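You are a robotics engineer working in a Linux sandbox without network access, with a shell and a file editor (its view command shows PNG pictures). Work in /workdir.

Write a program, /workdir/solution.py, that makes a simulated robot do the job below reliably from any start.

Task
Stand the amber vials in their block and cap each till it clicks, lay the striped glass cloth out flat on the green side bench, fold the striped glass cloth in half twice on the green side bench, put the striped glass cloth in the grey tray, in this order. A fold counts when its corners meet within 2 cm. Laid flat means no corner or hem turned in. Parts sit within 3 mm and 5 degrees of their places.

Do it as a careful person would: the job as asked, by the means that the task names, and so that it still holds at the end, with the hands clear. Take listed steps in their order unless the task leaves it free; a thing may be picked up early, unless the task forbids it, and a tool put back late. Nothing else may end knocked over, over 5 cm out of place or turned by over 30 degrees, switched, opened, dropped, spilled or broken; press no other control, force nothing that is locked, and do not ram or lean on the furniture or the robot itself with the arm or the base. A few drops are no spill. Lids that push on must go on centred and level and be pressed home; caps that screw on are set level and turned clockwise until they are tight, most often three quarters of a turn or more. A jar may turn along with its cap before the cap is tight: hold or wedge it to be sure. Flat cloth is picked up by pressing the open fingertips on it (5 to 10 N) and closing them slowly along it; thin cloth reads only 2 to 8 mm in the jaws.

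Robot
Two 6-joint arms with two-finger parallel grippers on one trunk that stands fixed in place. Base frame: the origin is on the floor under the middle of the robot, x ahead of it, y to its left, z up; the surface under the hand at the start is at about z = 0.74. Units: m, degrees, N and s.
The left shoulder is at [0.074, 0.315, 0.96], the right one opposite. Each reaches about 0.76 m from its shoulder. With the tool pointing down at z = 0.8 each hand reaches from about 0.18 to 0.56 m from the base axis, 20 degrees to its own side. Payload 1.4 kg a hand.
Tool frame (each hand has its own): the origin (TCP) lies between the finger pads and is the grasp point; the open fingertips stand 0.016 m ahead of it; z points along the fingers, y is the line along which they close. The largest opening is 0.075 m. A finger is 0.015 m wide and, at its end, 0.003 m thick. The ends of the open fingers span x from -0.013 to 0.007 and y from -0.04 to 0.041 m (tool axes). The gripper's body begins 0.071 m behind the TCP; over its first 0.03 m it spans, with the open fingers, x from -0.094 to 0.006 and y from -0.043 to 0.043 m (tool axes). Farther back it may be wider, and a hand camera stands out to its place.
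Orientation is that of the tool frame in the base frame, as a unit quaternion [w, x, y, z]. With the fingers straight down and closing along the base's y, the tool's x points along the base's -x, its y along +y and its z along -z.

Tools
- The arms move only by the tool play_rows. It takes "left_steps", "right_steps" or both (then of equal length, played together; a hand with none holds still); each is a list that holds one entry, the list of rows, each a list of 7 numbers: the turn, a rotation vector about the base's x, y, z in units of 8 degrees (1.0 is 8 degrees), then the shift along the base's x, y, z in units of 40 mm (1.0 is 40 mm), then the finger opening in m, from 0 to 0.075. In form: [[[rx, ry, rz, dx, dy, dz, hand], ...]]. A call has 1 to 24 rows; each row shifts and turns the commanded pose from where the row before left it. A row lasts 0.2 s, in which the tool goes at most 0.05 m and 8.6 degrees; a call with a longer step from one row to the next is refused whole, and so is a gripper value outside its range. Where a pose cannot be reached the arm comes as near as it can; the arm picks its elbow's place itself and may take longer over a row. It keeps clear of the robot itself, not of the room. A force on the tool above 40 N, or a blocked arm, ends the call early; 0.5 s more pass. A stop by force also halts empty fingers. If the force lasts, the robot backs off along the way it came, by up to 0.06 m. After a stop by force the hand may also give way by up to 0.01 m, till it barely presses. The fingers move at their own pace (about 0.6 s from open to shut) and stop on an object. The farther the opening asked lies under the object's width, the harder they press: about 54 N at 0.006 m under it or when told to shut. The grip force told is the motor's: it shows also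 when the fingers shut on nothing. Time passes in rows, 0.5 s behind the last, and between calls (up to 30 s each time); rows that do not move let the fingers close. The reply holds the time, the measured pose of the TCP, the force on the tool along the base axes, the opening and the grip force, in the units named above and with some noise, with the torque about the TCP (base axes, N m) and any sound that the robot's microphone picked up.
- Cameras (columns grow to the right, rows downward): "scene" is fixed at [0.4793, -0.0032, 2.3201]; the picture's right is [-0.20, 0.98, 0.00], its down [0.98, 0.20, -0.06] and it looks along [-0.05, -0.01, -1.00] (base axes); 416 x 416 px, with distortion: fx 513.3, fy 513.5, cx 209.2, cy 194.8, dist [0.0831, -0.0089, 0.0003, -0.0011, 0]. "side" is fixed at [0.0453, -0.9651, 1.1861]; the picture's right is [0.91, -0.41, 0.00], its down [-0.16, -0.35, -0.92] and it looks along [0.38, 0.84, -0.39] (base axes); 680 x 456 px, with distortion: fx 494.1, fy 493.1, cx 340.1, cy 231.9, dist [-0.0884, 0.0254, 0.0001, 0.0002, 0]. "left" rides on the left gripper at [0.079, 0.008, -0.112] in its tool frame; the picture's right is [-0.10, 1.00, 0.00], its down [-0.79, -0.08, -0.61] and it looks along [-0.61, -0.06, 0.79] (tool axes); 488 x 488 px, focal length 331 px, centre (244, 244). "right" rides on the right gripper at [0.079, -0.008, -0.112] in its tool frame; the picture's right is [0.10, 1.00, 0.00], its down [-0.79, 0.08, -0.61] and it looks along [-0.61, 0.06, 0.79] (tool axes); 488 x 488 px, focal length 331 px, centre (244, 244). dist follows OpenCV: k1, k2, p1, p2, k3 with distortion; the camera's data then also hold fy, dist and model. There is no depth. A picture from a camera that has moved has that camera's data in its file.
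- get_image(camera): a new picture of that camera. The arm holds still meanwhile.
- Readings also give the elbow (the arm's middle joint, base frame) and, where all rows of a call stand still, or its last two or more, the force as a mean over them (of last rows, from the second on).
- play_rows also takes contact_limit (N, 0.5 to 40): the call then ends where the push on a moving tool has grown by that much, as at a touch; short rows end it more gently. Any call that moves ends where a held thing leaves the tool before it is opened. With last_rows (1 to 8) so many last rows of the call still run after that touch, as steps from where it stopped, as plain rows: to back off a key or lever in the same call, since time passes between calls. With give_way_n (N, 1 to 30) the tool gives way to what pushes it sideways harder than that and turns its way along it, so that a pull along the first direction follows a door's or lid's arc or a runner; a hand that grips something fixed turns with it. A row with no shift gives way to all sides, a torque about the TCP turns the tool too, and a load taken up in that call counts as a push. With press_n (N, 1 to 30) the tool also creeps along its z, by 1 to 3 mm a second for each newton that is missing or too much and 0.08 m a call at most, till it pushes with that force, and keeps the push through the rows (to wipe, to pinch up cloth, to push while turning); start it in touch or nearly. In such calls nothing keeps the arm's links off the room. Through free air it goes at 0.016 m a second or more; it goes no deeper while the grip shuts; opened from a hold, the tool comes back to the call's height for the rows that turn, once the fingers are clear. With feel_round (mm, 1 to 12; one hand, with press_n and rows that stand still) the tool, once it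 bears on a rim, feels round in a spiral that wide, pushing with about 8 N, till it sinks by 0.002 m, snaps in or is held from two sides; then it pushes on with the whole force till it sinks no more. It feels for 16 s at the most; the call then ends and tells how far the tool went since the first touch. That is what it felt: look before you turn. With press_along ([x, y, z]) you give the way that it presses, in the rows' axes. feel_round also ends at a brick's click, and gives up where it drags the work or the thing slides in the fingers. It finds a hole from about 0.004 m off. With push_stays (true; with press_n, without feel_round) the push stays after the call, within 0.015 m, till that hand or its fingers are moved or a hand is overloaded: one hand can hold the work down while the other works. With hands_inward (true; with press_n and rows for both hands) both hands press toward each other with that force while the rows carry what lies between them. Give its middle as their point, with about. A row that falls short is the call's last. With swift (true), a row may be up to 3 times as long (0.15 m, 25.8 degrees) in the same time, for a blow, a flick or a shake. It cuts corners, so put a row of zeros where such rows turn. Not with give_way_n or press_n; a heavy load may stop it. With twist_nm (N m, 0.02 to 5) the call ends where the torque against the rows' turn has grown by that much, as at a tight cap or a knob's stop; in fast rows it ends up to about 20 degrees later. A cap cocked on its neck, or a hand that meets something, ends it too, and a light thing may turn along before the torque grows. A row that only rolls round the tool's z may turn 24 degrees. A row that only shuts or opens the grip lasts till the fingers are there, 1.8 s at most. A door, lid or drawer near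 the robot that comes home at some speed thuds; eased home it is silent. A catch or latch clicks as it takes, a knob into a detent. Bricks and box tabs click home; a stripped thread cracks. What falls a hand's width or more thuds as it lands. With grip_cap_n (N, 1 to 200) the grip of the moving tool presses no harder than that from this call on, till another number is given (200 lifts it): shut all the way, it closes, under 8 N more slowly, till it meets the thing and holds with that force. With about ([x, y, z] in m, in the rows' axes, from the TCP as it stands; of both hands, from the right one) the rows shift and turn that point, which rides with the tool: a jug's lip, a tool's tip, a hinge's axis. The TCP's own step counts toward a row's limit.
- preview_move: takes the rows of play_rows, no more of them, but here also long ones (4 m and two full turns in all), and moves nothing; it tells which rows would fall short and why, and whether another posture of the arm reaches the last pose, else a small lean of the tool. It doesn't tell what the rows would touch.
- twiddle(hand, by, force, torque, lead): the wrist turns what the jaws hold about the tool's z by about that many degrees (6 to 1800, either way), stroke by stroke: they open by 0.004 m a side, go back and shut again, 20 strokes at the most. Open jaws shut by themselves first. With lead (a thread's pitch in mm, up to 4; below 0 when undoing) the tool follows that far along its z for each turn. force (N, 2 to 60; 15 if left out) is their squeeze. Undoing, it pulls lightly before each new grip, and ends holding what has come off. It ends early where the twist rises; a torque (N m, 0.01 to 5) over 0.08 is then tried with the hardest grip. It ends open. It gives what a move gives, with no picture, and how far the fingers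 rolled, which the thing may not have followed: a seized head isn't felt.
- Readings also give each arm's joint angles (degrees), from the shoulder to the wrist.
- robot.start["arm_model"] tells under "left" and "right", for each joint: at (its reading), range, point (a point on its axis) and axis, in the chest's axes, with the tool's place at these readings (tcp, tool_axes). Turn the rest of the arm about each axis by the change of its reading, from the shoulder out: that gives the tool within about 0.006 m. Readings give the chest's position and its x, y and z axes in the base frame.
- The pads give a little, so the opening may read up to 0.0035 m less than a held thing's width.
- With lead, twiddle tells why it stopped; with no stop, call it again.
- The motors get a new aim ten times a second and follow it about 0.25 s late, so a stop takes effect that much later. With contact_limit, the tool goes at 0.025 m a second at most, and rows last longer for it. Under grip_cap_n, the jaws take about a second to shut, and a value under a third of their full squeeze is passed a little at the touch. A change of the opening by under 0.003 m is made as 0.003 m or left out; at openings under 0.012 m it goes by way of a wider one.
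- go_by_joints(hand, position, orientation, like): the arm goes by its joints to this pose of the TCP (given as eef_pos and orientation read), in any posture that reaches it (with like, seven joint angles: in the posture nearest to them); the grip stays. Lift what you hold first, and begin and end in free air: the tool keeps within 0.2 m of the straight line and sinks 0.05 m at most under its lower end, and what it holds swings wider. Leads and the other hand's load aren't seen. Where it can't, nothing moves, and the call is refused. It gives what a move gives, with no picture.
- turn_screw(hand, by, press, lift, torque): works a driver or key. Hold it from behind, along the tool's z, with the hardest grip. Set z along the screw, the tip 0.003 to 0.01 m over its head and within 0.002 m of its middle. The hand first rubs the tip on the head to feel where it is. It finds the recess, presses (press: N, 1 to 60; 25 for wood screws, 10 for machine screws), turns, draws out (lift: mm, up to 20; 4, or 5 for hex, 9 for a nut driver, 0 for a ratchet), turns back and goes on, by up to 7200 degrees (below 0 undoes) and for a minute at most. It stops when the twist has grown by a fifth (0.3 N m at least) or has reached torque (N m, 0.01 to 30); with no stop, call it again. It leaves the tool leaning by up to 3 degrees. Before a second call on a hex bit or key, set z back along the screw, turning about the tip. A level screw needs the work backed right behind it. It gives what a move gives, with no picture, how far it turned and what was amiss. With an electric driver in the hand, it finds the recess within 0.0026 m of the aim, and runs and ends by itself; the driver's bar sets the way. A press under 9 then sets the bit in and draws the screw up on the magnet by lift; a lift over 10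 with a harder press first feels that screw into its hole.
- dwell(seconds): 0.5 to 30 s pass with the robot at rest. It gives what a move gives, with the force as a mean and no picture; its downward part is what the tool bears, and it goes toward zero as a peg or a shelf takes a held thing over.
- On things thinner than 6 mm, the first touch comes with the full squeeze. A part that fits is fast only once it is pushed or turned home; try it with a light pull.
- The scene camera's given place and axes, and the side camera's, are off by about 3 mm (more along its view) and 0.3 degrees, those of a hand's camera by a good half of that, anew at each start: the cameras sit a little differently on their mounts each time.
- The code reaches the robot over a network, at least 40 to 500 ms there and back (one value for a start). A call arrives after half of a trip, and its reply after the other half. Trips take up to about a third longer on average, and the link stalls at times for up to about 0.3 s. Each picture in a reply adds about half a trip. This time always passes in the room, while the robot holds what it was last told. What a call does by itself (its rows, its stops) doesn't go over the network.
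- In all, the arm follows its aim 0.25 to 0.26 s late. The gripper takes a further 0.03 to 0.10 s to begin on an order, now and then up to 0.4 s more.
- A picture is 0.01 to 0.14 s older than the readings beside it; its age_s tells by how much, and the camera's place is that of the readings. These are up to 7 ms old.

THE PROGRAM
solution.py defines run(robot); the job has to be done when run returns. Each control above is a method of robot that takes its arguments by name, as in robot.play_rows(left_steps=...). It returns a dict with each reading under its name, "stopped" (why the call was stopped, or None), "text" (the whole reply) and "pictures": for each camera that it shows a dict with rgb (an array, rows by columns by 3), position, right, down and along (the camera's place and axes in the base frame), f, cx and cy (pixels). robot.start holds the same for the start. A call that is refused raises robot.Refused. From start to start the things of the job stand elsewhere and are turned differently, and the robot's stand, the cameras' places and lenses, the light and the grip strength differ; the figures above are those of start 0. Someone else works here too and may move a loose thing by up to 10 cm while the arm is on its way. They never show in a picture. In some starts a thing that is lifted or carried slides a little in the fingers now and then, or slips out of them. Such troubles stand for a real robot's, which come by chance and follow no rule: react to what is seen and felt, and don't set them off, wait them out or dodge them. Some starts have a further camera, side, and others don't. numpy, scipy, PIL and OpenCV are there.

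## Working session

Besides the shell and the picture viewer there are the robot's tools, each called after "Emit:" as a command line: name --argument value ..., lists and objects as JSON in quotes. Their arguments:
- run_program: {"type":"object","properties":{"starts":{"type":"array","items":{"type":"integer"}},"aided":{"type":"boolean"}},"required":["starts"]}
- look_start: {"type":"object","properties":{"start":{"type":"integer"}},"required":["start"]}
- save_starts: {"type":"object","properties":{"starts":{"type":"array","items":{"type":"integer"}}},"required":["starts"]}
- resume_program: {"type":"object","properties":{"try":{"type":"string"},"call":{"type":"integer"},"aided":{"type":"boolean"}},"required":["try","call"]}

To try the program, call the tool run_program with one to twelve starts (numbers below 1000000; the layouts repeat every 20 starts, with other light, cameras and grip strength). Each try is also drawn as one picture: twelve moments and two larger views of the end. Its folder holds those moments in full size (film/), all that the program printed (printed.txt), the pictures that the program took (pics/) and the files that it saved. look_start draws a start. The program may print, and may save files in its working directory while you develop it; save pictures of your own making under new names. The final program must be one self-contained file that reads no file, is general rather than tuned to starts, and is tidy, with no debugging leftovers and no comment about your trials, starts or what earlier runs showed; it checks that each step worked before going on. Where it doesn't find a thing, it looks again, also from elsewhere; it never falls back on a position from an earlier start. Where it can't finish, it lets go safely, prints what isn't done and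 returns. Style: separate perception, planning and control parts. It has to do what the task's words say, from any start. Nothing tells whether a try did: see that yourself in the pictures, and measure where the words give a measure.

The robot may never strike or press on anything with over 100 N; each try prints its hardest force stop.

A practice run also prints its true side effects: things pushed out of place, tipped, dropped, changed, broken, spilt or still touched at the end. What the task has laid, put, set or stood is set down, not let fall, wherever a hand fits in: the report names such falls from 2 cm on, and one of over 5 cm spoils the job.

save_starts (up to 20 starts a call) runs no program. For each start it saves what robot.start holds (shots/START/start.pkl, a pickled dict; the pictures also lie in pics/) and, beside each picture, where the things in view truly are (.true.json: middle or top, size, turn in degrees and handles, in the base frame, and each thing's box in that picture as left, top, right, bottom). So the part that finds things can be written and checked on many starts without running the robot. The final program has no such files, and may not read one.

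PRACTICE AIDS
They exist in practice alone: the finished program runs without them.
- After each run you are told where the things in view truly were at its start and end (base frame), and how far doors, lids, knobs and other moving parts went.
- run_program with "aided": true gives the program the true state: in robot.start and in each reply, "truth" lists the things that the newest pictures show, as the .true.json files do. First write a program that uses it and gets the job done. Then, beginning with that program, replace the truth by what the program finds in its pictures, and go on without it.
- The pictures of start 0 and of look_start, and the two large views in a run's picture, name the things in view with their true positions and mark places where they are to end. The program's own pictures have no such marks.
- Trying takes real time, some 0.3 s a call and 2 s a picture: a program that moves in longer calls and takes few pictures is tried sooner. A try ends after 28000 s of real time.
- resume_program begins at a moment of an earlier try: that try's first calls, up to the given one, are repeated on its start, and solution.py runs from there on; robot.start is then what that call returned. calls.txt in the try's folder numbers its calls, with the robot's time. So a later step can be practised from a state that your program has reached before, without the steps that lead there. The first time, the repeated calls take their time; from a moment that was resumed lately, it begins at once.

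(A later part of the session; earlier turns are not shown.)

```bash
cd /workdir && cat src/d_ucloth.py src/d_ctrl.py; cat dev/x_log.py dev/e32.py dev/e33.py
```

```text
class Fingertips:
    """Pinches cloth, carries it and lets it go."""

    def __init__(self, arms):
        self.arms, self.angles = arms, {hand: np.zeros(3) for hand in HANDS}

    def place(self, hand):
        p, R = self.arms.goal[hand]
        return vec(*(p + R @ TIP), *self.angles[hand])

    def tip(self, hand):
        p, R = self.arms.pose(hand)
        return p + R @ TIP

    def apart(self):
        return norm(self.tip("left") - self.tip("right"))

    def holds(self, hand):
        return self.arms.jaws[hand] == 0 and self.arms.opening(hand) > 0.0002

    def through(self, stations, speed):
        stopped = self.arms.through(stations, speed=speed)
        if stopped:
            raise Trouble("the hands were stopped: " + stopped)

    def go(self, poses, jaws=OPEN):
        """Takes empty hands to {hand: pose}, well above all that is on the bench."""
        arms, height = self.arms, BENCH_Z + 0.12

        def high(hand, pose):
            return pose if pose[0][2] > height - 0.01 else moved(arms.model[hand], pose, (height - pose[0][2]) * UP)

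        stations = [{h: high(h, arms.goal[h]) for h in poses if arms.goal[h][0][2] <= height - 0.01},
                    {h: (*high(h, pose), jaws) for h, pose in poses.items()},
                    {h: pose for h, pose in poses.items() if pose[0][2] <= height - 0.01}]
        self.through([station for station in stations if station], 0.22)

    def park(self, *hands):
        self.go({hand: lookout(self.arms.model[hand], 45, 45) for hand in hands})

    def carry(self, *stops, speed=0.15):
        """Moves hands that hold the cloth through stops, each {hand: place}."""
        arms, hands = self.arms, list(stops[0])
        places = {h: np.array([self.place(h)] + [stop[h] for stop in stops]) for h in hands}
        steps = [np.diff(places[h], axis=0) for h in hands]
        seconds = np.max([np.maximum(np.linalg.norm(s[:, :3], axis=1) / speed, np.linalg.norm(s[:, 3:], axis=1) / 35)
                          for s in steps], axis=0)
        counts = np.maximum(np.ceil(seconds / ROW_TIME), 1).astype(int)
        poses = {h: plan_carry(arms.model[h], arms.goal[h], places[h], counts) for h in hands}
        if any(track is None for track in poses.values()):
            note(places)
            raise Trouble("a place is out of reach")
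        self.angles.update({h: places[h][-1, 3:] for h in hands})
        stopped = arms.follow({h: [(p, R, 0.0) for p, R in poses[h]] for h in hands})
        if stopped:
            raise Trouble("the hands were stopped: " + stopped)
        if not all(map(self.holds, hands)):
            raise Trouble("the cloth slipped out of the fingers")

    def over(self, places, height):
        """The poses at this height over {hand: place}."""
        poses = {h: exact_pose(place) for h, place in places.items()}
        return {h: (p + height * UP, R) if height < 0.021 else moved(self.arms.model[h], (p, R), height * UP)
                for h, (p, R) in poses.items()}

    def hover(self, places, wide):
        """Brings the open fingertips close over {hand: place}."""
        self.go(self.over(places, 0.05), wide)
        self.through([self.over(places, 0.015)], 0.1)
        self.arms.settle(*places, within=0.002)

    def rub(self, places, first, last, newtons, sweep=0 * UP):
        """Presses the fingertips down, slowly changes their opening, and lifts them a little.

        Two hands meanwhile move along the line between them, so that they neither pull nor push the cloth there."""
        arms, drift = self.arms, dict.fromkeys(places, sweep)
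        for hand in places if len(places) > 1 else ():
            way = unit((places[other(hand)] - places[hand])[:3])
            drift[hand] = (first - last) / 2 * abs(direction(places[hand][3] + 90) @ way) * way
        done = 0.0
        for _ in range(3):
            poses = self.over({h: shifted(place, done * drift[h]) for h, place in places.items()}, -0.001)
            stopped = arms.through([{h: (*pose, first + done * (last - first)) for h, pose in poses.items()}], speed=0.04)
            stopped = stopped or arms.push({h: -newtons * UP for h in places}, rows=2)
            note("  pressed", *[(h[0], np.round((self.tip(h) - places[h][:3]) * 1e3), np.round(places[h][3:5]), float(arms.force(h)[2])) for h in places])
            parts = np.r_[np.linspace(done, 1, int((1 - done) * abs(last - first) / 0.007) + 2)[1:], 1, 1, 1, 1]
            stopped = stopped or arms.send({h: [(arms.told[h][0] + (s - done) * drift[h], arms.told[h][1], first + s * (last - first))
                                                for s in parts] for h in places})
            if not stopped or "held thing" not in stopped:
                break
            done = max(np.clip((arms.opening(h) - first) / (last - first), 0, 1) for h in places)
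            done = 1.0 if done > 0.75 else done
        if stopped:
            arms.hold(dict.fromkeys(places, last), rows=4)
        self.through([self.over({h: shifted(place, drift[h]) for h, place in places.items()}, 0.02)], 0.06)
        self.angles.update({h: place[3:] for h, place in places.items()})

    def pinch(self, places, wide, newtons=8.0, sweep=0 * UP):
        if any(place is None for place in places.values()):
            raise Trouble("the cloth is out of reach")
        mark_places(places)
        self.hover(places, wide)
        self.rub(places, wide, 0.0, newtons, sweep)
        note("  lifted", *[(h[0], self.arms.opening(h)) for h in places])
        if not all(map(self.holds, places)):
            raise Trouble("the fingers did not catch the cloth")

    def stroke(self, hand, stroke, height, newtons, rows=3, closure=0.0):
        """Skims outward at this height and presses the fingertips down at the end."""
        arms, place = self.arms, {hand: stroke.place}
        before = {hand: shifted(stroke.place, -stroke.RUN_UP * stroke.way)}
        mark_places(place)
        self.hover(before, stroke.wide)
        self.through([self.over(before, height)], 0.04)
        arms.settle(hand, within=0.0015)
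        low = self.tip(hand)[2]
        self.through([self.over(place, height)], 0.04)
        high = self.tip(hand)[2]
        self.through([self.over(place, 0.0)], 0.04)
        arms.push({hand: -newtons * UP}, rows=2)
        note("  skim %.1f %.1f" % (1e3 * (low - BENCH_Z), 1e3 * (high - BENCH_Z)), np.round((self.tip(hand) - stroke.place[:3]) * 1e3), np.round(stroke.place[3:5]))
        openings = [stroke.wide - share * closure for share in (0.5, *[1] * rows, 0.5, 0, 0)]
        arms.send({hand: [(*arms.told[hand], opening) for opening in openings]})
        self.through([self.over(place, 0.02)], 0.06)

    def scoop(self, hand, scoop):
        """Slides one fingertip along the bench under a crease, and shuts the other on it."""
        arms, place, wide = self.arms, scoop.place, scoop.WIDE
        if place is None:
            raise Trouble("the cloth is out of reach")
        before = {hand: shifted(place, -scoop.RUN_UP * scoop.inward)}
        self.hover(before, wide)
        self.through([self.over(before, 0.001)], 0.04)
        arms.push({hand: -3 * UP}, rows=2)
        p, R = arms.told[hand]
        track = [(p + s * scoop.RUN_UP * scoop.inward, R, wide) for s in (0.25, 0.5, 0.75, 1, 1)]
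        track += [(track[-1][0] - s * scoop.half + max(2 * s - 1, 0) * OPT['drift'] * scoop.inward, R, (1 - s) * wide) for s in (0.15, 0.3, 0.45, 0.6, 0.8, 1, 1, 1, 1)]
        if arms.send({hand: track}):
            arms.hold({hand: 0.0}, rows=4)
        self.through([self.over({hand: shifted(place, -scoop.half)}, 0.02)], 0.06)
        self.angles[hand] = place[3:]
        note("  lifted", arms.opening(hand))
        if not self.holds(hand):
            raise Trouble("the fingers did not catch the cloth")

    def smooth_out(self, hands, wide):
        """Lets go of cloth that is held just over the bench, and draws out the pleat that the pinch made."""
        places = {h: bench_place(self.arms.model[h], at_height(self.place(h), BENCH_Z), *self.angles[h][:2]) for h in hands}
        if any(place is None for place in places.values()):
            return self.release(*hands)
        self.through([self.over(places, 0.008)], 0.06)
        self.rub(places, 0.0, wide, 5.0)

    def part(self):
        """Moves each hand out to its own side, away from the other."""
        for hand in HANDS:
            p, R = self.arms.told[hand]
            self.arms.send({hand: [(p + 0.045 * SIDE[hand] * LEFT + 0.01 * UP, R, self.arms.jaws[hand])]})
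            self.arms.relax(hand)

    def release(self, *hands):
        """Opens the fingers and draws them back."""
        arms = self.arms
        arms.send({h: [(*arms.told[h], opening) for opening in (0.008, 0.016, 0.025)] for h in hands})
        arms.through([{h: moved(arms.model[h], arms.goal[h], 0.02 * UP - 0.035 * arms.goal[h][1][:, 2]) for h in hands}], speed=0.1)


# =====================================================================================================
# Control
# =====================================================================================================

ROW_SHIFT, ROW_TURN, ROW_TIME, ROWS_PER_CALL = 0.04, 8.0, 0.2, 24
JOINT_STIFFNESS = vec(80, 80, 80, 10, 10, 10)


class Trouble(Exception):
    """A step that did not work."""


class Friction:
    """How far an arm's joints trail their command: by an offset, and by a lag against the way each last moved."""

    def __init__(self):
        self.state = np.column_stack([np.zeros(6), np.radians([0.18, 0.8, 0.55, 0.4, 0.35, 0.3])])
        self.doubt = np.tile(np.diag(np.radians([0.3, 0.1]) ** 2), (6, 1, 1))
        self.side = np.zeros(6)

    def commands(self, at, command, path):
        """Joint commands with which joints that stand at these angles follow the path."""
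        commands = []
        for wanted in path:
            moving = np.abs(wanted - at) > np.radians(0.06)
            self.side, at = np.where(moving, np.sign(wanted - at), self.side), np.where(moving, wanted, at)
            command = np.where(moving, wanted + self.state[:, 0] + self.side * self.state[:, 1], command)
            commands.append(command)
        return commands

    def blur(self, degrees):
        self.doubt[:, 0, 0] += np.radians(degrees) ** 2

    def learn(self, trail):
        for j in np.nonzero(self.side)[0]:
            slope = vec(1, self.side[j])
            gain = self.doubt[j] @ slope / (slope @ self.doubt[j] @ slope + np.radians(0.18) ** 2)
            self.state[j] += gain * (trail[j] - slope @ self.state[j])
            self.doubt[j] += np.diag(np.radians([0.04, 0.01]) ** 2) - np.outer(gain, slope @ self.doubt[j])


class Arms:
    """Moves the two hands. All poses are true ones; the arm models turn them into the robot's own."""

    def __init__(self, robot):
        self.robot, self.reading, self.heard = robot, robot.start, ""
        self.model = {h: ArmModel(robot.start, h) for h in HANDS}
        self.friction = {h: Friction() for h in HANDS}
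        self.told = {h: self.read(h) for h in HANDS}
        self.goal = {h: self.pose(h) for h in HANDS}
        self.jaws = {h: OPEN for h in HANDS}

    def read(self, hand):
        w, x, y, z = self.reading[hand + "_orientation"]
        return np.array(self.reading[hand + "_eef_pos"], float), Rotation.from_quat([x, y, z, w]).as_matrix()

    def joints(self, hand):
        return self.model[hand].solve(*self.read(hand))[0]

    def pose(self, hand):
        return self.model[hand].pose(self.joints(hand))

    def opening(self, hand):
        return float(self.reading[hand + "_opening"])

    def force(self, hand):
        return np.array(self.reading.get(hand + "_mean force", self.reading[hand + "_force"]), float)

    def picture(self, camera, **options):
        picture = self.robot.get_image(camera=camera)["pictures"][camera]
        return HandView(picture, self.model[camera], self.opening(camera), **options) if camera in HANDS else View(picture)

    def send(self, tracks, **options):
        """Plays one commanded (position, axes, opening) per row and hand. Tells why it stopped, if it did."""
        rows, paths = {h: [] for h in tracks}, {h: [self.told[h]] for h in tracks}
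        for row in zip(*tracks.values()):
            steps = {h: (rotvec(R @ paths[h][-1][1].T), p - paths[h][-1][0]) for h, (p, R, _) in zip(tracks, row)}
            longest = max(max(np.degrees(norm(turn)) / 8.5, norm(shift) / 0.049) for turn, shift in steps.values())
            parts = int(longest) + 1
            for (hand, (turn, shift)), (_, _, jaws) in list(zip(steps.items(), row)) * parts:
                values = *np.degrees(turn) / parts / ROW_TURN, *shift / parts / ROW_SHIFT, np.clip(jaws, 0, OPEN)
                rows[hand].append([round(float(v), 6) for v in values])
                paths[hand].append((paths[hand][-1][0] + shift / parts, rot(turn / parts) @ paths[hand][-1][1]))
        count, self.heard = len(next(iter(rows.values()))), ""
        size = int(np.ceil(count / np.ceil(count / ROWS_PER_CALL)))
        for first in range(0, count, size):
            try:
                self.reading = self.robot.play_rows(**{h + "_steps": [rows[h][first:first + size]] for h in rows}, **options)
            except self.robot.Refused as refusal:
                self.relax(*rows)
                return str(refusal)
            self.heard += self.reading["text"]
            for hand in rows:
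                self.jaws[hand], self.told[hand] = rows[hand][first:first + size][-1][6], paths[hand][first:first + size + 1][-1]
            stopped = self.reading["stopped"] or next((key for key in self.reading if "out of reach" in key), None)
            if stopped:
                self.relax(*rows)
                return stopped
        return None

    def relax(self, *hands):
        """Makes the pose that a hand has got to its command and its goal, so that it no longer presses or pulls."""
        for hand in hands:
            at, self.told[hand] = self.reading, self.read(hand)
            try:
                self.reading = self.robot.go_by_joints(hand=hand, position=at[hand + "_eef_pos"],
                                                       orientation=at[hand + "_orientation"], like=at[hand + "_joint angles"])
            except self.robot.Refused:
                self.friction[hand].blur(1.0)
            self.goal[hand], self.friction[hand].side = self.pose(hand), np.zeros(6)

    def follow(self, tracks, **options):
        """Leads the hands along true (position, axes, opening) rows, allowing for the joints' friction."""
        commanded = {}
        for hand, track in tracks.items():
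            model, path = self.model[hand], [self.model[hand].joints(p, R) for p, R, _ in track]
            commands = self.friction[hand].commands(self.joints(hand), model.solve(*self.told[hand])[0], path)
            commanded[hand] = [(*model.forward(q), row[2]) for q, row in zip(commands, track)]
            self.friction[hand].blur(0.1 * min(norm(path[-1] - self.joints(hand)), 1.0))
< truncated lines 289-293 >
...ch {hand: (position, axes[, opening])}; the hands arrive together."""
        return self.follow(plan_rows(self.model, self.goal, self.jaws, stations, speed), **options)

    def move(self, hand, p, R=None, jaws=None, **options):
        R = self.goal[hand][1] if R is None else R
        return self.through([{hand: (p, R, self.jaws[hand] if jaws is None else jaws)}], **options)

    def shift(self, hand, by, **options):
        return self.move(hand, self.goal[hand][0] + by, **options)

    def hold(self, jaws, rows=1, **options):
        """Keeps the commands and sets the {hand: opening}."""
        return self.send({h: [(*self.told[h], jaws[h])] * rows for h in jaws}, **options)

    def settle(self, *hands, within=0.001, tries=2):
        """Brings hands that are in free air closer to their goals."""
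        for attempt in range(tries + 1):
            tracks = {}
            for hand in hands:
                self.friction[hand].learn(self.model[hand].solve(*self.told[hand])[0] - self.joints(hand))
                (p, R), (goal, axes) = self.pose(hand), self.goal[hand]
                if norm(p - goal) > within or norm(rotvec(R @ axes.T)) > 12 * within:
                    tracks[hand] = [(goal, axes, self.jaws[hand])]
            if not tracks or attempt == tries or self.follow(tracks):
                return

    def lead(self, hand, force):
        """By how much the joints' commands must lead the joints for this force at the TCP."""
        points, axes, tcp, _ = self.model[hand].chain(self.joints(hand))
        return np.cross(axes, tcp - points) @ force / JOINT_STIFFNESS

    def push(self, forces, rows=4):
        """Adds {hand: force} to what the hands exert."""
        tracks = {}
        for hand, force in forces.items():
            model, lead = self.model[hand], self.lead(hand, force)
            told = model.solve(*self.told[hand])[0]
            tracks[hand] = [(*model.forward(told + lead * min(k / rows, 1)), self.jaws[hand]) for k in range(1, rows + 2)]
        return self.send(tracks)

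    def feel_down(self, hand, newtons):
        """Presses what is held down and feels round until it sinks."""
        if not self.hold({hand: self.jaws[hand]}, rows=2, press_n=newtons, press_along=[0, 0, -1], feel_round=5):
            self.relax(hand)


import pickle, time, json
np.set_printoptions(precision=4, suppress=True, linewidth=160)
_LOG=open('note.txt','w')
def note(*a):
    print(*a,file=_LOG); _LOG.flush()
class Log:
    def __init__(s,robot):
        s.r=robot; s.Refused=robot.Refused; s.start=robot.start; s.log=[('start',{},s.slim(robot.start))]; s.n=0; s.truth=robot.start.get('truth'); s.t0=time.time()
    def slim(s,r):
        r=dict(r); r['pictures']={c:{k:v for k,v in p.items() if k!='rgb'} for c,p in r.get('pictures',{}).items()}; return r
    def __getattr__(s,n):
        def f(**k):
            t=time.time()
            r=getattr(s.r,n)(**k); r['real']=time.time()-t; s.log.append((n,k,s.slim(r))); s.n+=1
            if r.get('truth'): s.truth=r['truth']
            ex={a:b for a,b in r.items() if not (a.startswith(('left_','right_','chest','stopped in')) or 'allow a turn' in a or a in('text','t','truth','pictures','real','taken')) and b is not None}
            if ex: note('   #%d t=%s %s'%(s.n,r.get('t'),n),ex)
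            return r
        return f
    def save(s):
        pickle.dump(s.log,open('log.pkl','wb')); note('real time',time.time()-s.t0)
    def thing(s,name): return [t for t in s.truth if name in t['name']]
_DBG=[]; _R=[]
def dbg(view,things,name,mark=None):
    im=view.rgb[:,:,::-1].copy(); im[view.clear==0]=im[view.clear==0]*0.7+(40,0,0); k=2
    im=cv2.resize(im,None,fx=k,fy=k,interpolation=cv2.INTER_CUBIC); px=[]
    for K,f,a in things: px+=list(view.project(f+K.outline(view.position-f-0.5*K.height*a,a)[0]))
    if mark is not None: px+=list(view.project(mark.outline(view)[1]))
    for q in px: cv2.circle(im,tuple(int(round(v)) for v in np.clip((q+0.5)*k-0.5,-99,1999)),1,(0,255,255),-1)
    cv2.imwrite('d%03d_%s.png'%(_R[0].n,name),im[60:620,200:760])
def truth_near(p):
    t=[t for t in (_R[0].truth or []) if 'centre' in t]
    if not t: return ''
    t=sorted(t,key=lambda t:norm(np.array(t['centre'])-p))[:2]
    return [(a['name'][:7],np.round((np.array(a['centre'])-p)*1e3).astype(int).tolist()[:2],a.get('foot_top_z'),a.get('tilt')) for a in t if norm((np.array(a['centre'])-p)[:2])<0.02]
def run(robot):
    R=Log(robot); _R.append(R)
    try: go(R)
    except Exception:
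        import traceback; note(traceback.format_exc()); print(traceback.format_exc()[-300:])
    finally: R.save()
def cloth_truth():
    c=_R[0].thing('cloth') if _R[0].truth else []
    return (np.array(c[0]['own_corners']),c[0]) if c else (None,None)
def tell(tag):
    C,c=cloth_truth()
    if C is None: return note('T',tag,'#',_R[0].n)
    d=lambda i,j:int(norm(C[i]-C[j])*1e3)
    note('T',tag,'#',_R[0].n,'t',_R[0].log[-1][2].get('t'),str(np.round(C*1e3).astype(int).tolist()).replace(' ',''),c['lies_open'],'top',c['top_z'],'d01,32,03,12,02,13',d(0,1),d(3,2),d(0,3),d(1,2),d(0,2),d(1,3))
def truth(tag,cam='side'):
    R=_R[0]
    if not R.truth: return
    if cam is None: R.get_image(camera='scene'); return tell(tag)
    for k in {cam,'side'}:
        if k in R.start['pictures']: cv2.imwrite('s%03d_%s_%s.png'%(R.n,tag.split()[0],k),R.get_image(camera=k)['pictures'][k]['rgb'][:,:,::-1])
    if 'side' not in R.start['pictures']: R.get_image(camera='scene')
    tell(tag)
_LAST={}
def mosaic(views,plan,z=.742):
    ws=[];ims=[]
    for v in views:
        px=plan.pixels(v,z).astype(np.float32); ins=cv2.remap(cv2.distanceTransform(np.pad(v.clear,1).astype(np.uint8),cv2.DIST_L2,3)[1:-1,1:-1],px,None,cv2.INTER_LINEAR)
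        h=v.position[2]-z; sp=np.sum((plan.xy-v.position[:2])**2,-1); ws.append((np.clip(ins/15-.07,0,1)**2*h**6/(h*h+sp)**5)**4+1e-20); ims.append(cv2.remap(v.rgb[:,:,::-1].copy(),px,None,cv2.INTER_CUBIC))
    ws=np.array(ws); return ((ws[...,None]*np.array(ims)).sum(0)/ws.sum(0)[...,None]).astype(np.uint8)
def show(m,tag,views):
    c=(m.outline.max(0)+m.outline.min(0))/2 if len(m.outline) else vec(.45,0,0); plan=Plan(c[:2]-(.25,.325),c[:2]+(.25,.325),.001); im=mosaic(views,plan)[:500,:650].copy()
    f=lambda p:tuple(np.clip(plan.index(p)[::-1],-99,1999).astype(int).tolist()); C,c=cloth_truth()
    for k,p in enumerate([] if C is None else C): cv2.circle(im,f(p),9,(0,255,255) if k in(1,2) else (255,0,255),1)
    cv2.putText(im,'%d:%d %.2f'%(START,_R[0].n,m.area),(4,24),0,.8,(0,255,255),2)
    _LAST.update(im=im,f=f,name='m%04d.jpg'%_R[0].n); cv2.imwrite(_LAST['name'],im); tell(tag)
    S=m.survey; _LOOKS.append(dict(n=_R[0].n,ns=[v.n for v in views],C=C,tray=S.tray.pose.copy(),block=S.block.pose.copy(),open=c and c['lies_open'])); pickle.dump(_LOOKS,open('looks.pkl','wb'))
_LOOKS=[]
_picture=Arms.picture
def _numbered(s,*a,**k):
    v=_picture(s,*a,**k); v.n=_R[0].n; return v
Arms.picture=_numbered
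def mark_places(places):
    for h,p in places.items(): cv2.line(_LAST['im'],*[_LAST['f'](p[:3]+k*.025*direction(p[3]+90)) for k in (1,-1)],(255,80,0),2)
    cv2.imwrite(_LAST['name'],_LAST['im'])
def tell_quad(q,edges=()):
    note('Q %.2f'%q.seen.area,np.round(q.sides*1e3),np.round(q.matches,2),'%.0f %.0f'%(q.bulge*1e3,q.dent*1e3),'flat' if q.is_flat() else '')
def vary(*a): pass
import os
START=int(os.getcwd().split('start')[-1].split('_')[0]) if 'start' in os.getcwd() else 0
def closed(*a): pass

def closeup(C,hand,point,tag):
    pose=gaze(C.models[hand],point,.25,-C.models[hand].radial(point),0,120)
    if pose is None: return
    C.tips.go({hand:pose}); v=C.arms.picture(hand); plan=Plan(point[:2]-.11,point[:2]+.11,.0005); im=mosaic([v],plan)[:436,:436].copy(); T,c=cloth_truth()
    for k,p in enumerate([] if T is None else T): cv2.circle(im,tuple(np.clip(plan.index(p)[::-1],-99,1999).astype(int).tolist()),14,(0,255,255) if k in(1,2) else (255,0,255),1)
    cv2.drawMarker(im,(220,220),(255,80,0),0,10); cv2.putText(im,'%d:%d %s'%(START,_R[0].n,tag),(4,24),0,.8,(0,255,255),2); cv2.imwrite('c%04d.jpg'%_R[0].n,im); tell('close-'+tag)

def hanging(view,survey,spot):
    im=view.rgb[:,:,::-1].copy(); T,c=cloth_truth(); s=sight_of_tip(view,survey,spot); P=lambda p:tuple(np.clip(view.project(p),-99,999).astype(int).tolist())
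    for k,p in enumerate([] if T is None else T): cv2.circle(im,P(p),7,(0,255,255) if k in(1,2) else (255,0,255),1)
    if s is not None: cv2.drawMarker(im,P(s),(255,80,0),0,14)
    cv2.imwrite('h%04d.jpg'%_R[0].n,im); tell('hanging')
import traceback
RNG=np.random.default_rng(START)
class Late(Exception): pass
def now(): return [l[2]['t'] for l in _R[0].log if l[2].get('t') is not None][-1]
LIMIT=[1700]
def vary(tag,g):
    if tag=='stow':
        r,d=[(58.,0.),(58.,.008),(42.,.016)][START%3]; OPT.update(roll=r,drift=d); return note('STOW',r,d)
    if tag in ('fold_lengthwise','fold_across'): return note({'fold_across':'FOLD 2'}.get(tag,'FOLD 1'))
    if now()>LIMIT[0]: raise Late()
    if tag=='iron': return note('IRON',g)
    note('V',tag,dict(side=int(g.side),merit=round(float(g.merit),1),m=[round(float(t.match),2) for t in g.tips.values()]))
def tell_quad(q): note('Q %.2f'%q.seen.area,np.round(q.sides*1e3),np.round(q.matches,2),'%.0f %.0f'%(q.bulge*1e3,q.dent*1e3),'flat' if q.is_flat(.8) else '')
_done=SpreadPlan.is_done
def is_done(self,quad):
    _done(self,quad); return quad.is_flat(np.interp(self.open_looks,(1,3,5),(.75,.6,.2))) or quad.is_open() and now()>LIMIT[0]-60
SpreadPlan.is_done=is_done
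def go(R):
    W=Workplace(R); W.calibrate(); V=VialWork(W); V.run(); note('VIALS',V.filled,V.unclicked,now())
    C=ClothWork(W); C.TIME_ALLOWED=1e5; OPT['slack']=5.0; LIMIT[0]=now()+520; crashes=0
    try:
        while now()<LIMIT[0]-150:
            note('CYCLE',now())
            try: C.attempt(C.work_through)
            except Late: raise
            except Exception:
                note('CRASH',traceback.format_exc()); crashes+=1
                if crashes>3: break
                C.let_go()
            note('DONE',[int(v) for v in C.done.values()])
            if C.done[C.STEPS[3]]: break
    except Late: pass
import traceback
RNG=np.random.default_rng(START)
class Late(Exception): pass
def now(): return [l[2]['t'] for l in _R[0].log if l[2].get('t') is not None][-1]
LIMIT=[1e9]
PATHS=dict(A=((.25,.076,14),(.5,.12,28),(.75,.08,41),(.92,.042,51),(1,.011,55)),B=OPT['path'],
           C=((.08,.035,25),(.2,.05,65),(.35,.065,80),(.6,.09,80),(.8,.07,70),(.93,.04,58),(1,.011,55)))
NIPS=list(RNG.permutation([.048,.06,.072]))+list(RNG.permutation([.048,.06,.072]))*3; WAYS=list(RNG.permutation(list('BCBCA')))*4
def draw(real):
    w,p,a=float(NIPS.pop(0)),str(WAYS.pop(0)),float(RNG.choice([0,.015])); OPT.update(nip=w,path=PATHS[p],ahead=a); note('FOLD 2' if real else 'TRIAL',w,p,a)
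def vary(tag,g):
    if tag=='stow': return note('STOW')
    if tag=='fold_lengthwise': return note('FOLD 1')
    if tag=='fold_across': return draw(True)
    if now()>LIMIT[0]: raise Late()
    if tag=='iron': return note('IRON',g)
    note('V',tag,dict(side=int(g.side),merit=round(float(g.merit),1),m=[round(float(t.match),2) for t in g.tips.values()]))
def tell_quad(q): note('Q %.2f'%q.seen.area,np.round(q.sides*1e3),np.round(q.matches,2),'%.0f %.0f'%(q.bulge*1e3,q.dent*1e3),'flat' if q.is_flat(.8) else '')
_done=SpreadPlan.is_done
def is_done(self,quad):
    _done(self,quad); return quad.is_flat(np.interp(self.open_looks,(1,3,5),(.75,.6,.2))) or quad.is_open() and (now()>LIMIT[0]-100 or self.open_looks>5)
SpreadPlan.is_done=is_done
def trial(C,quad):
    draw(False)
    tips, hand, (edge, inward), (hem, back) = C.tips, "left", quad.end(-1, OPT["ahead"]), quad.end(1, OPT["ahead"])
    nip = Nip(C.models[hand], edge, inward)
    tips.pinch({hand: nip.place}, nip.wide, OPT["press"], nip.sweep)
    truth('nipped',hand)
    start = shifted(nip.place, nip.sweep)
    end = vec(*(hem + (nip.depth - OPT["bias"]) * back), bearing(-back) - 90, start[4], 0)
    note("  nip", np.round(edge * 1e3), np.round(hem * 1e3), np.round(start, 3), np.round(end, 3)); mark_places({0: end})
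    *path, last = plan_turnover(start, end)
    tips.carry(*[{hand: place} for place in path], speed=0.11)
    C.arms.settle(hand, within=0.002)
    offset = edge_offset(C.arms.picture(hand), hem, back); tell('over'); note("  offset %.1f" % (offset * 1e3))
    tips.carry({hand: shifted(last, 0.5 * offset * back + 0.004 * AHEAD)}, speed=0.1)
    C.arms.settle(hand, within=0.002); note("  at", np.round((tips.tip(hand) - end[:3]) * 1e3))
    pose=gaze(C.models['right'],at_height(hem+.22*back+.03*AHEAD,BENCH_Z),.42,0,0,110)
    if pose is not None:
        C.arms.through([{'right':pose}],speed=.22); C.arms.hold({'right':OPEN},rows=3); v=C.arms.picture('right')
        plan=Plan(hem[:2]-(.14,.3),hem[:2]+(.14,.06),.001); im=mosaic([v],plan)[:280,:360].copy(); T,c=cloth_truth()
        for k,p in enumerate([] if T is None else T): cv2.circle(im,tuple(np.clip(plan.index(p)[::-1],-99,1999).astype(int).tolist()),7,(0,255,255) if k in(1,2) else (255,0,255),1)
        cv2.imwrite('c%04d.jpg'%_R[0].n,im); tell('held')
    tips.park('right')
    tips.carry(*[{hand: place} for place in path[::-1]],{hand:shifted(start,.025*UP-.004*inward)},{hand:shifted(start,.01*UP-.012*inward)}, speed=0.12)
    tips.rub({hand:shifted(start,-.008*inward)},0.0,nip.wide,5.0,-nip.sweep)
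def go(R):
    W=Workplace(R); W.calibrate()
    if not os.environ.get('DRY'): V=VialWork(W); V.run(); note('VIALS',V.filled,V.unclicked,now())
    cloth(ClothWork(W))
def cloth(C):
    C.TIME_ALLOWED=1e5; t0=now(); LIMIT[0]=t0+600; crashes=0; trials=4; quad=None
    try:
      while True:
        try:
            note('CYCLE',now()); C.make_room(); quad=C.spread()
            quad=C.repeat(C.fold_lengthwise,quad,lambda quad: quad.is_flat(0.55)); note('  mismatch %.2f'%quad.mismatch(1))
            while trials and quad.is_folded(1) and now()<t0+620:
                trials-=1; C.attempt(trial,C,quad); quad=C.look('left'); note('  mismatch %.2f'%quad.mismatch(1))
            if quad.is_folded(1):
                quad=C.repeat(C.fold_across,quad,lambda quad: quad.is_folded(1) and quad.mismatch(1) < 1.5); note('  mismatch %.2f'%quad.mismatch(2))
            if now()>t0+570: break
            LIMIT[0]=now()+400
        except Late: raise
        except Trouble as t:
            note('TROUBLE',t); C.let_go()
            if now()>t0+600: break
        except Exception:
            note('CRASH',traceback.format_exc()); crashes+=1
            if crashes>3: break
            C.let_go()
      if quad is not None and quad.is_folded(2):
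        quad=C.repeat(C.stow,quad,lambda quad: quad.is_folded(2) and not C.is_stowed(quad)); note('  mismatch %.2f'%quad.mismatch(2))
    except Late: pass
    for mover in (C.tray,C.block): note('BACK',mover.name,any(C.attempt(C.put_back,mover) for _ in range(2)))
    C.tips.park(*HANDS); truth('end',None)
```

```bash
cd /workdir && sed -n 238,250p src/b_ucloth.py; sed -n 1,42p src/c_uplan.py; cat src/e_job.py
```

```text
        return bool(self.stripes_across and -0.04 < excess.min() and excess.max() < 0.06 and self.seen.area > 0.4 / times)

    def mismatch(self, times):
        """How far the outline is from that of a fold whose corners meet; up to 1 they do."""
        seen, centre = self.seen, self.centre
        (right, left), (near, far) = seen.span(centre, self.left), seen.span(centre, self.ahead)
        depths = np.array([np.ptp(seen.span(centre + along * self.left, self.ahead)) for along in np.linspace(right + 0.02, left - 0.02, 5)])
        ends = np.array([seen.span(centre + along * self.ahead, self.left) for along in np.linspace(near + 0.02, far - 0.02, 3)])
        depth, length, least_match = ((0.166, 0.477, 0.8), (0.174, 0.237, 0.6))[times - 1]
        note("  measures", np.round(depths * 1e3), np.round(np.ptp(ends, axis=1) * 1e3), np.round((ends[2] - ends[0]) * 1e3), np.round(np.array(self.size) * 1e3), np.round(self.matches, 2), round(self.bulge * 1e3))
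        return max(np.abs(depths - depth).max() / 0.008, np.abs(np.ptp(ends, axis=1) - length).max() / 0.008,
                   np.abs(ends[2] - ends[0]).max() / (0.007 * times), (np.array(self.size) - (depth, length)).max() / 0.01,
                   (1 - self.matches[2:].min()) / (1 - least_match), self.bulge / 0.015)


# =====================================================================================================
# Planning: holding cloth. A place is (x, y, z, heading, tilt, roll) of a hand's fingertips.
# =====================================================================================================

TIP = vec(0.003, 0.0, 0.016)
AHEAD, LEFT = vec(1, 0, 0), vec(0, 1, 0)
SIDE = {"left": 1.0, "right": -1.0}
MOST_TWIST, PINCH_TILT, CLEAN_CORNER = 108.0, 18.0, 0.77


def other(hand):
    return HANDS[1 - HANDS.index(hand)]


def shifted(place, by):
    return place + np.r_[by, 0, 0, 0]


def least_angle(model, tips, axes_at, least, most):
    """The angle nearest to zero at which the arm reaches all these tips with these axes, or None."""
    def reached(angle):
        R = axes_at(angle)
        return all(model.margin(tip - R @ TIP, R) > 4 for tip in tips)

    good = next((angle for angle in sorted(range(least, most + 1, 5), key=abs) if reached(angle)), None)
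    if good:
        bad = good - 5 * np.sign(good)
        for _ in range(4):
            good, bad = ((good + bad) / 2, bad) if reached((good + bad) / 2) else (good, (good + bad) / 2)
    return good


def bench_place(model, point, heading, tilt=PINCH_TILT, roll=0.0):
    """The place on this point with a tilt as near to the wished one as the arm reaches, or None."""
    tips = [at_height(point + out * direction(model.radial(point)), BENCH_Z + up) for out, up in ((0.012, 0.02), (-0.015, -0.004))]
    extra = least_angle(model, tips, lambda angle: tool_axes(heading, tilt + angle, roll), -45, int(50 - tilt))
    return None if extra is None else vec(*point[:3], heading, tilt + extra, roll)


def nearest_heading(model, point, heading):


# =====================================================================================================
# The job: getting to know the bench
# =====================================================================================================

CRUISE = BENCH_Z + 0.085


class Workplace:
    """The arms, and what is known of the bench."""

    def __init__(self, robot):
        self.arms = Arms(robot)
        self.models, self.survey, self.fixed_views = self.arms.model, None, []
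        self.fixed_cameras = [name for name in ("scene", "side") if name in robot.start["pictures"]]

    def look(self, poses):
        poses = {hand: pose for hand, pose in poses.items() if pose is not None}
        if poses:
            self.arms.through([poses], speed=0.22)
        return [self.arms.picture(hand) for hand in poses]

    def lookouts(self, outward=45, heading=45):
        return {hand: lookout(self.models[hand], outward, heading) for hand in HANDS}

    def find_landmarks(self, survey):
        views = self.fixed_views = [self.arms.picture(name) for name in self.fixed_cameras]
        for edge in map(find_bench_edge, views):
            if survey.bench.pose is None and edge is not None:
                survey.bench.put((edge, 0.0, 0.0))
        for mark, shape in ((survey.block, (BLOCK_SIZE, BLOCK_TOP, range(-30, 31, 10))),
                            (survey.tray, (TRAY_SIZE, TRAY_TOP - 0.01, range(-45, 46, 5)))):
            (score, pose), view = max(((find_box(view, *shape), view) for view in views), key=lambda match: match[0][0])
            if mark.pose is None and score > 0.6:
                mark.put(pose)
                mark.follow(view, (3, 2))
                mark.put(mark.pose)

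    def take_survey(self):
        """Finds the landmarks, and the arms' errors from pictures of them. Tells whether all pictures agree."""
        survey = Survey(self.models)
        for outward, heading in ((45, 45), (0, 0), (-25, -35), (80, 80)):
            if outward < 80 or len(survey.landmarks()) < 3:
                survey.views += self.look(self.lookouts(outward, heading))
            if len(survey.landmarks()) < 3:
                self.find_landmarks(survey)
        if len(survey.landmarks()) < 3:
            return False
        block, tray, close = at_height(survey.block.pose, BLOCK_TOP), at_height(survey.tray.pose, TRAY_TOP), []
        for turn, tilt, distance in ((0, -8, 0.26), (50, 5, 0.25), (0, 30, 0.28), (-50, 5, 0.25), (0, 5, 0.33)):
            close += self.look({"left": gaze(self.models["left"], block, distance, turn, tilt),
                                "right": gaze(self.models["right"], tray, distance + 0.13, -turn, tilt, 140)})
        survey.views += close
        for hand in HANDS:
            self.models[hand].errors[:] = ArmModel.USUAL
            survey.tips[hand] = find_fingertips(survey.views_of(hand))
            survey.align_wrist(hand)
        survey.adjust((18, 14, 10, 10, 6, 4, 3))
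        survey.ends = find_bench_ends(survey.views + self.fixed_views, survey.bench.pose[0])
        self.survey, self.arms.goal = survey, {hand: self.arms.pose(hand) for hand in HANDS}
        shares = [(survey.block if view.model is self.models["left"] else survey.tray).agreement(view) for view in close]
        note("survey", np.round(shares, 2), survey.block.pose, survey.tray.pose, survey.bench.pose[0], survey.ends)
        return min(shares) > 0.3

    def calibrate(self):
        if not any(self.take_survey() for _ in range(3)) and self.survey is None:
            raise Trouble("the bench, the block or the tray was not found")
        self.arms.through([{"right": self.lookouts()["right"]}])


# =====================================================================================================
# The job: vials and caps
# =====================================================================================================

HOLE_FLOOR, CAP_OVERLAP = BLOCK_TOP - 0.016, 0.010
HOLES = range(4)


class VialWork:
    """Stands the vials in the block and caps them."""

    def __init__(self, place):
        self.arms, self.survey, self.block = place.arms, place.survey, place.survey.block
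        self.hand, self.model, self.parts = "left", place.models["left"], Parts(place.survey)
        self.filled, self.unclicked, self.held = {VIAL: set(), CAP: set()}, set(), None
        self.heap = heap_posts(self.survey.views + place.fixed_views, self.survey)
        for view in self.survey.views:
            self.parts.notice(view)

    def seat(self, kind, number):
        """Where the foot of a part is to end."""
        z = HOLE_FLOOR + (VIAL.height - CAP_OVERLAP if kind is CAP else 0.0)
        return self.block.placed(at_height(hole_centres()[number], z))

    def room(self, but=None):
        slab = self.block.placed([(x, y, 0) for x in np.linspace(-0.019, 0.019, 4) for y in np.linspace(-0.079, 0.079, 14)])
        posts = [(x, y, 0.009, BLOCK_TOP) for x, y, _ in slab] + self.heap + self.parts.posts(but)
        posts += [(x, y, 0.008, TRAY_TOP) for x, y, _ in self.survey.tray.placed(rectangle(TRAY_SIZE, 0, 0.02, 0)[0])]
        posts += [(*self.seat(kind, number)[:2], kind.radius, self.seat(kind, number)[2] + kind.height)
                  for kind, numbers in self.filled.items() for number in numbers if number != but]
        return Room(posts, self.survey)

    def across(self):
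        return float(np.degrees(self.block.pose[2]))

    def travel(self, p, R, jaws=None, grip=None):
        """Goes up, over and down to a pose, high enough for the hand and what it holds."""
        arms, hand = self.arms, self.hand
        (start, axes), cloud = arms.goal[hand], hand_cloud(self.model, OPEN)
        cloud = cloud if grip is None else np.vstack([cloud, grip.foot])
        height = CRUISE - min((cloud @ R[2]).min(), (cloud @ axes[2]).min())
        jaws = arms.jaws[hand] if jaws is None else jaws
        stations = [(at_height(start, height), axes)] if start[2] < height - 0.002 else []
        stations += [(at_height(p, max(p[2], height)), R, jaws)] + ([(p, R, jaws)] if p[2] < height else [])
        if arms.through([{hand: station} for station in stations], speed=0.18):
            raise Trouble("the hand was stopped on its way")
        if grip is not None and arms.opening(hand) < 0.01:
            raise Trouble("the %s was lost" % grip.kind.name)

    def look_at(self, target, distance=0.33, turn=0.0, grip=None):
        pose = gaze(self.model, target, distance, turn, 10)
        if pose is not None:
            self.travel(*pose, OPEN if grip is None else None, grip)
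        return self.arms.picture(self.hand)

    def hunt(self):
        """Looks round the block until all parts that are still wanted are known."""
        wanted = {kind: len(HOLES) - len(numbers) for kind, numbers in self.filled.items()}
        if all(len(self.parts.of(kind)) >= count for kind, count in wanted.items()):
            return
        scene, centre = self.arms.picture("scene"), at_height(self.block.pose, BENCH_Z)
        hints = [foot for kind in wanted for foot in self.parts.search(scene, kind)]
        places = [centre + (x, y, 0) for x, y in ((0.2, 0.15), (0.2, -0.15), (0, -0.3), (-0.1, -0.1), (-0.1, 0.12), (0.05, 0.28))]
        for number, target in enumerate(hints + places):
            if all(len(self.parts.of(kind)) >= count for kind, count in wanted.items()):
                return
            if number >= len(hints) or all(norm(target - part.foot) > 0.025 for part in self.parts.items):
                self.parts.notice(self.look_at(target))

    def track_block(self, view):
        """Follows the block in a hand camera's picture. Tells whether it is still about where it was."""
        before, clear = (self.block.pose, self.block.rise), view.clear.copy()
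        for number in self.filled[VIAL]:
            view.hide(VIAL.hull(self.seat(VIAL, number) + 0.004 * UP), 5)
        share, view.clear = self.block.follow(view, (8, 5, 3, 2), rise=0.001), clear
        note("  block", (self.block.pose - before[0]) * 1e3, "rise %.1f" % (self.block.rise * 1e3), "%.2f" % share)
        if share <= 0.55:
            self.block.pose, self.block.rise = before
        return share > 0.55

    def find_block(self, grip=None):
        """Looks for the block afresh."""
        before = self.block.pose
        for turn in (0, 45, -45):
            view = self.look_at(at_height(self.block.pose, BLOCK_TOP), 0.36, turn, grip)
            score, pose = find_box(view, BLOCK_SIZE, BLOCK_TOP, np.degrees(before[2]) + np.arange(-80, 91, 5))
            self.block.pose = pose if score > 0.5 else before
            if self.track_block(view):
                return
        self.block.pose = before
        raise Trouble("the block was not found")

    def take(self, part, grip, heading):
        arms, hand, kind = self.arms, self.hand, part.kind
        note("take", kind.name, part.foot, "tilt %d heading %d" % (grip.tilt, heading))
        planned = part.foot
        self.travel(*grip.pose(part.foot + (CRUISE - BENCH_Z - grip.kind.height / 2) * UP, heading), OPEN)
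        view = arms.picture(hand, border=4)
        if part not in self.parts.notice(view):
            self.parts.items = [other for other in self.parts.items if other is not part]
            dbg(view, [(kind, part.foot, UP)], 'gone')
            raise Trouble("the %s is not where it was" % kind.name)
        if norm(part.foot - planned) > 0.008:
            raise Trouble("the %s has moved" % kind.name)
        p, R = grip.pose(part.foot, heading)
        arms.move(hand, p + (0.04 if kind is VIAL else 0.025) * UP, R, grip.wide, speed=0.1)
        arms.settle(hand, within=0.002)
        stopped = arms.move(hand, p + 0.004 * UP, speed=0.05)
        view = arms.picture(hand, border=2)
        foot, _, share = kind.fit(view, at_height(part.foot, BENCH_Z), spread=(0.004, 0.004, 0.0007, 0.001), reaches=(10, 6, 3, 2))
        note("  low", (part.foot - planned) * 1e3, (foot - part.foot) * 1e3, "%.2f" % share, truth_near(foot))
        if stopped or share < 0.4 or arms.pose(hand)[0][2] > p[2] + 0.011:
            dbg(view, [(kind, foot, UP)], 'low')
            raise Trouble("the fingers did not get round the %s" % kind.name)
        arms.move(hand, *grip.pose(foot, heading), speed=0.03)
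        arms.settle(hand, within=0.0012)
        p, R = arms.pose(hand)
        arms.hold({hand: 2 * kind.radius - 0.008}, rows=2)
        arms.hold({hand: 0.0})
        self.parts.items.remove(part)
        if abs(arms.opening(hand) + 0.001 - 2 * kind.radius) > 0.003:
            raise Trouble("the fingers did not close on the %s" % kind.name)
        grip.foot, self.held = R.T @ (foot - p) * (1, 0, 1), grip

    def let_go(self, grip):
        self.arms.relax(self.hand)
        self.arms.hold({self.hand: grip.loose}, rows=2)
        self.held = None
        self.arms.shift(self.hand, (0.03 if grip.kind is VIAL else 0.02) * UP, speed=0.05)

    def set_aside(self, grip):
        """Stands the held part on a free spot of the bench."""
        spot = free_spot(self.model, grip, self.room())
        if spot is None:
            raise Trouble("there is no room for the " + grip.kind.name)
        foot, heading = spot
        note("aside", foot, heading)
        self.travel(*grip.pose(foot + 0.02 * UP, heading), grip=grip)
        grip.see(self.arms.picture(self.hand, border=2))
        self.arms.move(self.hand, *grip.pose(foot + 0.006 * UP, heading), speed=0.04)
        self.arms.move(self.hand, *grip.pose(foot - 0.004 * UP, heading), speed=0.02)
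        self.let_go(grip)
        self.parts.items.append(Part(grip.kind, foot, 0.3))

    def fetch(self, kind, number):
        """Picks up the nearest loose part for this hole. One that takes a steep hand is first brought nearer."""
        self.hunt()
        if not self.parts.of(kind):
            raise Trouble("no %s was found" % kind.name)
        part = min(self.parts.of(kind), key=lambda part: self.model.distance(part.foot))
        room, seat = self.room(part), self.seat(kind, number)
        cost, grip, heading = plan_pick(self.model, kind, part.foot, room, seat, self.across())
        easy = plan_pick(self.model, kind, seat, self.room(number), None, None)[1]
        if grip is None or easy is not None and grip.tilt > max(20, easy.tilt + 10):
            cost, grip, heading = plan_pick(self.model, kind, part.foot, room, None, None)
            if grip is None:
                raise Trouble("a %s is out of reach" % kind.name)
            self.take(part, grip, heading)
            self.set_aside(grip)
            return None
        self.take(part, grip, heading)
        return grip

    def line_up(self, grip, number):
        """Brings the held part close over its seat. Gives the seat as it is seen from there, and the heading."""
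        arms, hand, kind = self.arms, self.hand, grip.kind
        seat, heights = self.seat(kind, number), [0.06, 0.024] if kind is VIAL else [0.042, 0.026]
        for attempt in range(7):
            cost, heading = grip.best_heading(self.model, seat, grip.loose, self.room(number), self.across())
            if cost > 9:
                break
            pose = grip.pose(seat + heights[0] * UP, heading)
            if len(heights) > 1:
                self.travel(*pose, grip=grip)
            elif arms.move(hand, *pose, speed=0.06) or arms.settle(hand):
                raise Trouble("the hand was stopped over the block")
            view = arms.picture(hand, border=2)
            if not grip.see(view):
                dbg(view, [(kind, *grip.placed(view.tool))], 'unseen')
                break
            found = self.track_block(view)
            dbg(view, [(kind, *grip.placed(view.tool))], 'up', self.block)
            if not found:
                self.find_block(grip)
                seat, heights = self.seat(kind, number), [0.06, heights[-1]]
                continue
            seat = self.seat(kind, number)
            if kind is CAP:
                foot, _, share = VIAL.fit(view, self.seat(VIAL, number), spread=(0.001, 0.001, 0.0005, 0.001), above=0.025)
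                note("  mouth", (foot - self.seat(VIAL, number)) * 1e3, "%.2f" % share)
                seat = at_height(foot, seat[2])
            foot, axis = grip.placed(view.tool)
            note("  miss", (foot - seat) * 1e3)
            if len(heights) == 1 and norm((foot - seat)[:2]) < 0.0012 + 0.0003 * attempt and axis[2] > np.cos(0.03):
                return seat, heading
            heights = heights[-1:]
        raise Trouble("the %s could not be lined up" % kind.name)

    def height(self, grip, seat):
        return grip.placed(self.arms.pose(self.hand))[0][2] - seat[2]

    def lower(self, grip, number, entered):
        """Lowers the held part till it is less than this high over its seat, feeling for the way in."""
        arms, hand = self.arms, self.hand
        for offset in (0.0, -0.0015, 0.0015):
            seat, heading = self.line_up(grip, number)
            seat = seat + offset * direction(heading)
            arms.move(hand, *grip.pose(seat + (entered - 0.004) * UP, heading), speed=0.02)
            note("  down %.1f" % (self.height(grip, seat) * 1e3))
            if self.height(grip, seat) < entered:
                arms.move(hand, *grip.pose(seat - 0.003 * UP, heading), speed=0.02)
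            if self.height(grip, seat) > 0.005 and arms.opening(hand) > 0.01:
                arms.feel_down(hand, 6)
            note("  IN %.1f" % (self.height(grip, seat) * 1e3))
            if arms.opening(hand) < 0.01:
                raise Trouble("the %s was lost" % grip.kind.name)
            if self.height(grip, seat) < 0.005:
                return
            arms.relax(hand)
            arms.shift(hand, 0.015 * UP, speed=0.04)
        raise Trouble("the %s did not go in" % grip.kind.name)

    def press_till_click(self, most):
        """Presses down harder and harder. Tells whether the cap clicked."""
        arms, hand = self.arms, self.hand
        z, force, clicked = arms.pose(hand)[0][2], 0.0, False
        while not clicked and force < most and arms.pose(hand)[0][2] > z - 0.008:
            stopped, force = arms.push({hand: -4.0 * UP}, rows=3), force + 4.0
            clicked = "snap" in arms.heard or "click" in arms.heard
            if stopped:
                return clicked
        note("  pressed", force, clicked, (arms.pose(hand)[0][2] - z) * 1e3, arms.force(hand))
        return clicked

    def thumb(self, number, heading, tilt):
        """Presses a cap home with the shut fingertips."""
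        arms, hand, R = self.arms, self.hand, tool_axes(heading, tilt)
        p = self.seat(CAP, number) + CAP.height * UP - R @ vec(0.005 * np.sign(tilt), 0, 0.016)
        arms.hold({hand: 0.006}, rows=3)
        arms.move(hand, p + 0.008 * UP, R, speed=0.04)
        arms.settle(hand)
        arms.move(hand, p - 0.001 * UP, R, speed=0.02)
        clicked = self.press_till_click(32)
        arms.relax(hand)
        arms.shift(hand, 0.02 * UP, speed=0.05)
        return clicked

    def place(self, kind, number):
        grip = self.fetch(kind, number)
        if grip is None:
            return
        self.lower(grip, number, 0.0125 if kind is VIAL else 0.0065)
        clicked = kind is VIAL or self.press_till_click(24)
        self.let_go(grip)
        self.filled[kind].add(number)
        if not clicked and not self.thumb(number, bearing(-self.arms.goal[self.hand][1][:, 0]), grip.tilt):
            self.unclicked.add(number)

    def recover(self):
        """After a step that did not work: stands what is held on the bench, and lifts the hand."""
        arms, hand = self.arms, self.hand
        if self.held is not None and arms.opening(hand) > 0.01:
            self.set_aside(self.held)
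        self.held = None
        arms.hold({hand: max(arms.jaws[hand], 0.04)}, rows=2)
        p, R = arms.pose(hand)
        arms.move(hand, at_height(p, max(p[2], CRUISE + 0.02)), R, speed=0.08)

    def inspect(self, kind):
        """Checks in pictures that the holes have this part; those that have not count as empty again."""
        missing = set(self.filled[kind])
        for turn in (0, 35, -35):
            self.find_block()
            centre = at_height(self.block.pose, BLOCK_TOP)
            view = self.look_at(centre, 0.24, self.across() - self.model.radial(centre) + turn)
            self.track_block(view)
            for number in sorted(missing):
                seat = self.seat(kind, number)
                foot, _, share = kind.fit(view, seat, spread=(0.001, 0.001, 0.002, 0.001), above=0.018 if kind is VIAL else -1.0)
                note("inspect", kind.name, number, (foot - seat) * 1e3, "%.2f" % share)
                if share > 0.5 and norm(foot - seat) < 0.0035:
                    missing.remove(number)
            if not missing:
                break
        self.filled[kind] -= missing

    def waiting(self, kind):
        return sorted((set(HOLES) if kind is VIAL else self.filled[VIAL]) - self.filled[kind])

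    def run(self):
        for kind in (VIAL, CAP):
            for _ in range(18):
                if not self.waiting(kind):
                    break
                try:
                    self.place(kind, self.waiting(kind)[0])
                    if not self.waiting(kind):
                        self.inspect(kind)
                except Trouble as trouble:
                    note("TROUBLE", trouble, self.arms.opening(self.hand))
                    dbg(self.arms.picture(self.hand), [], 'trouble')
                    self.recover()
```

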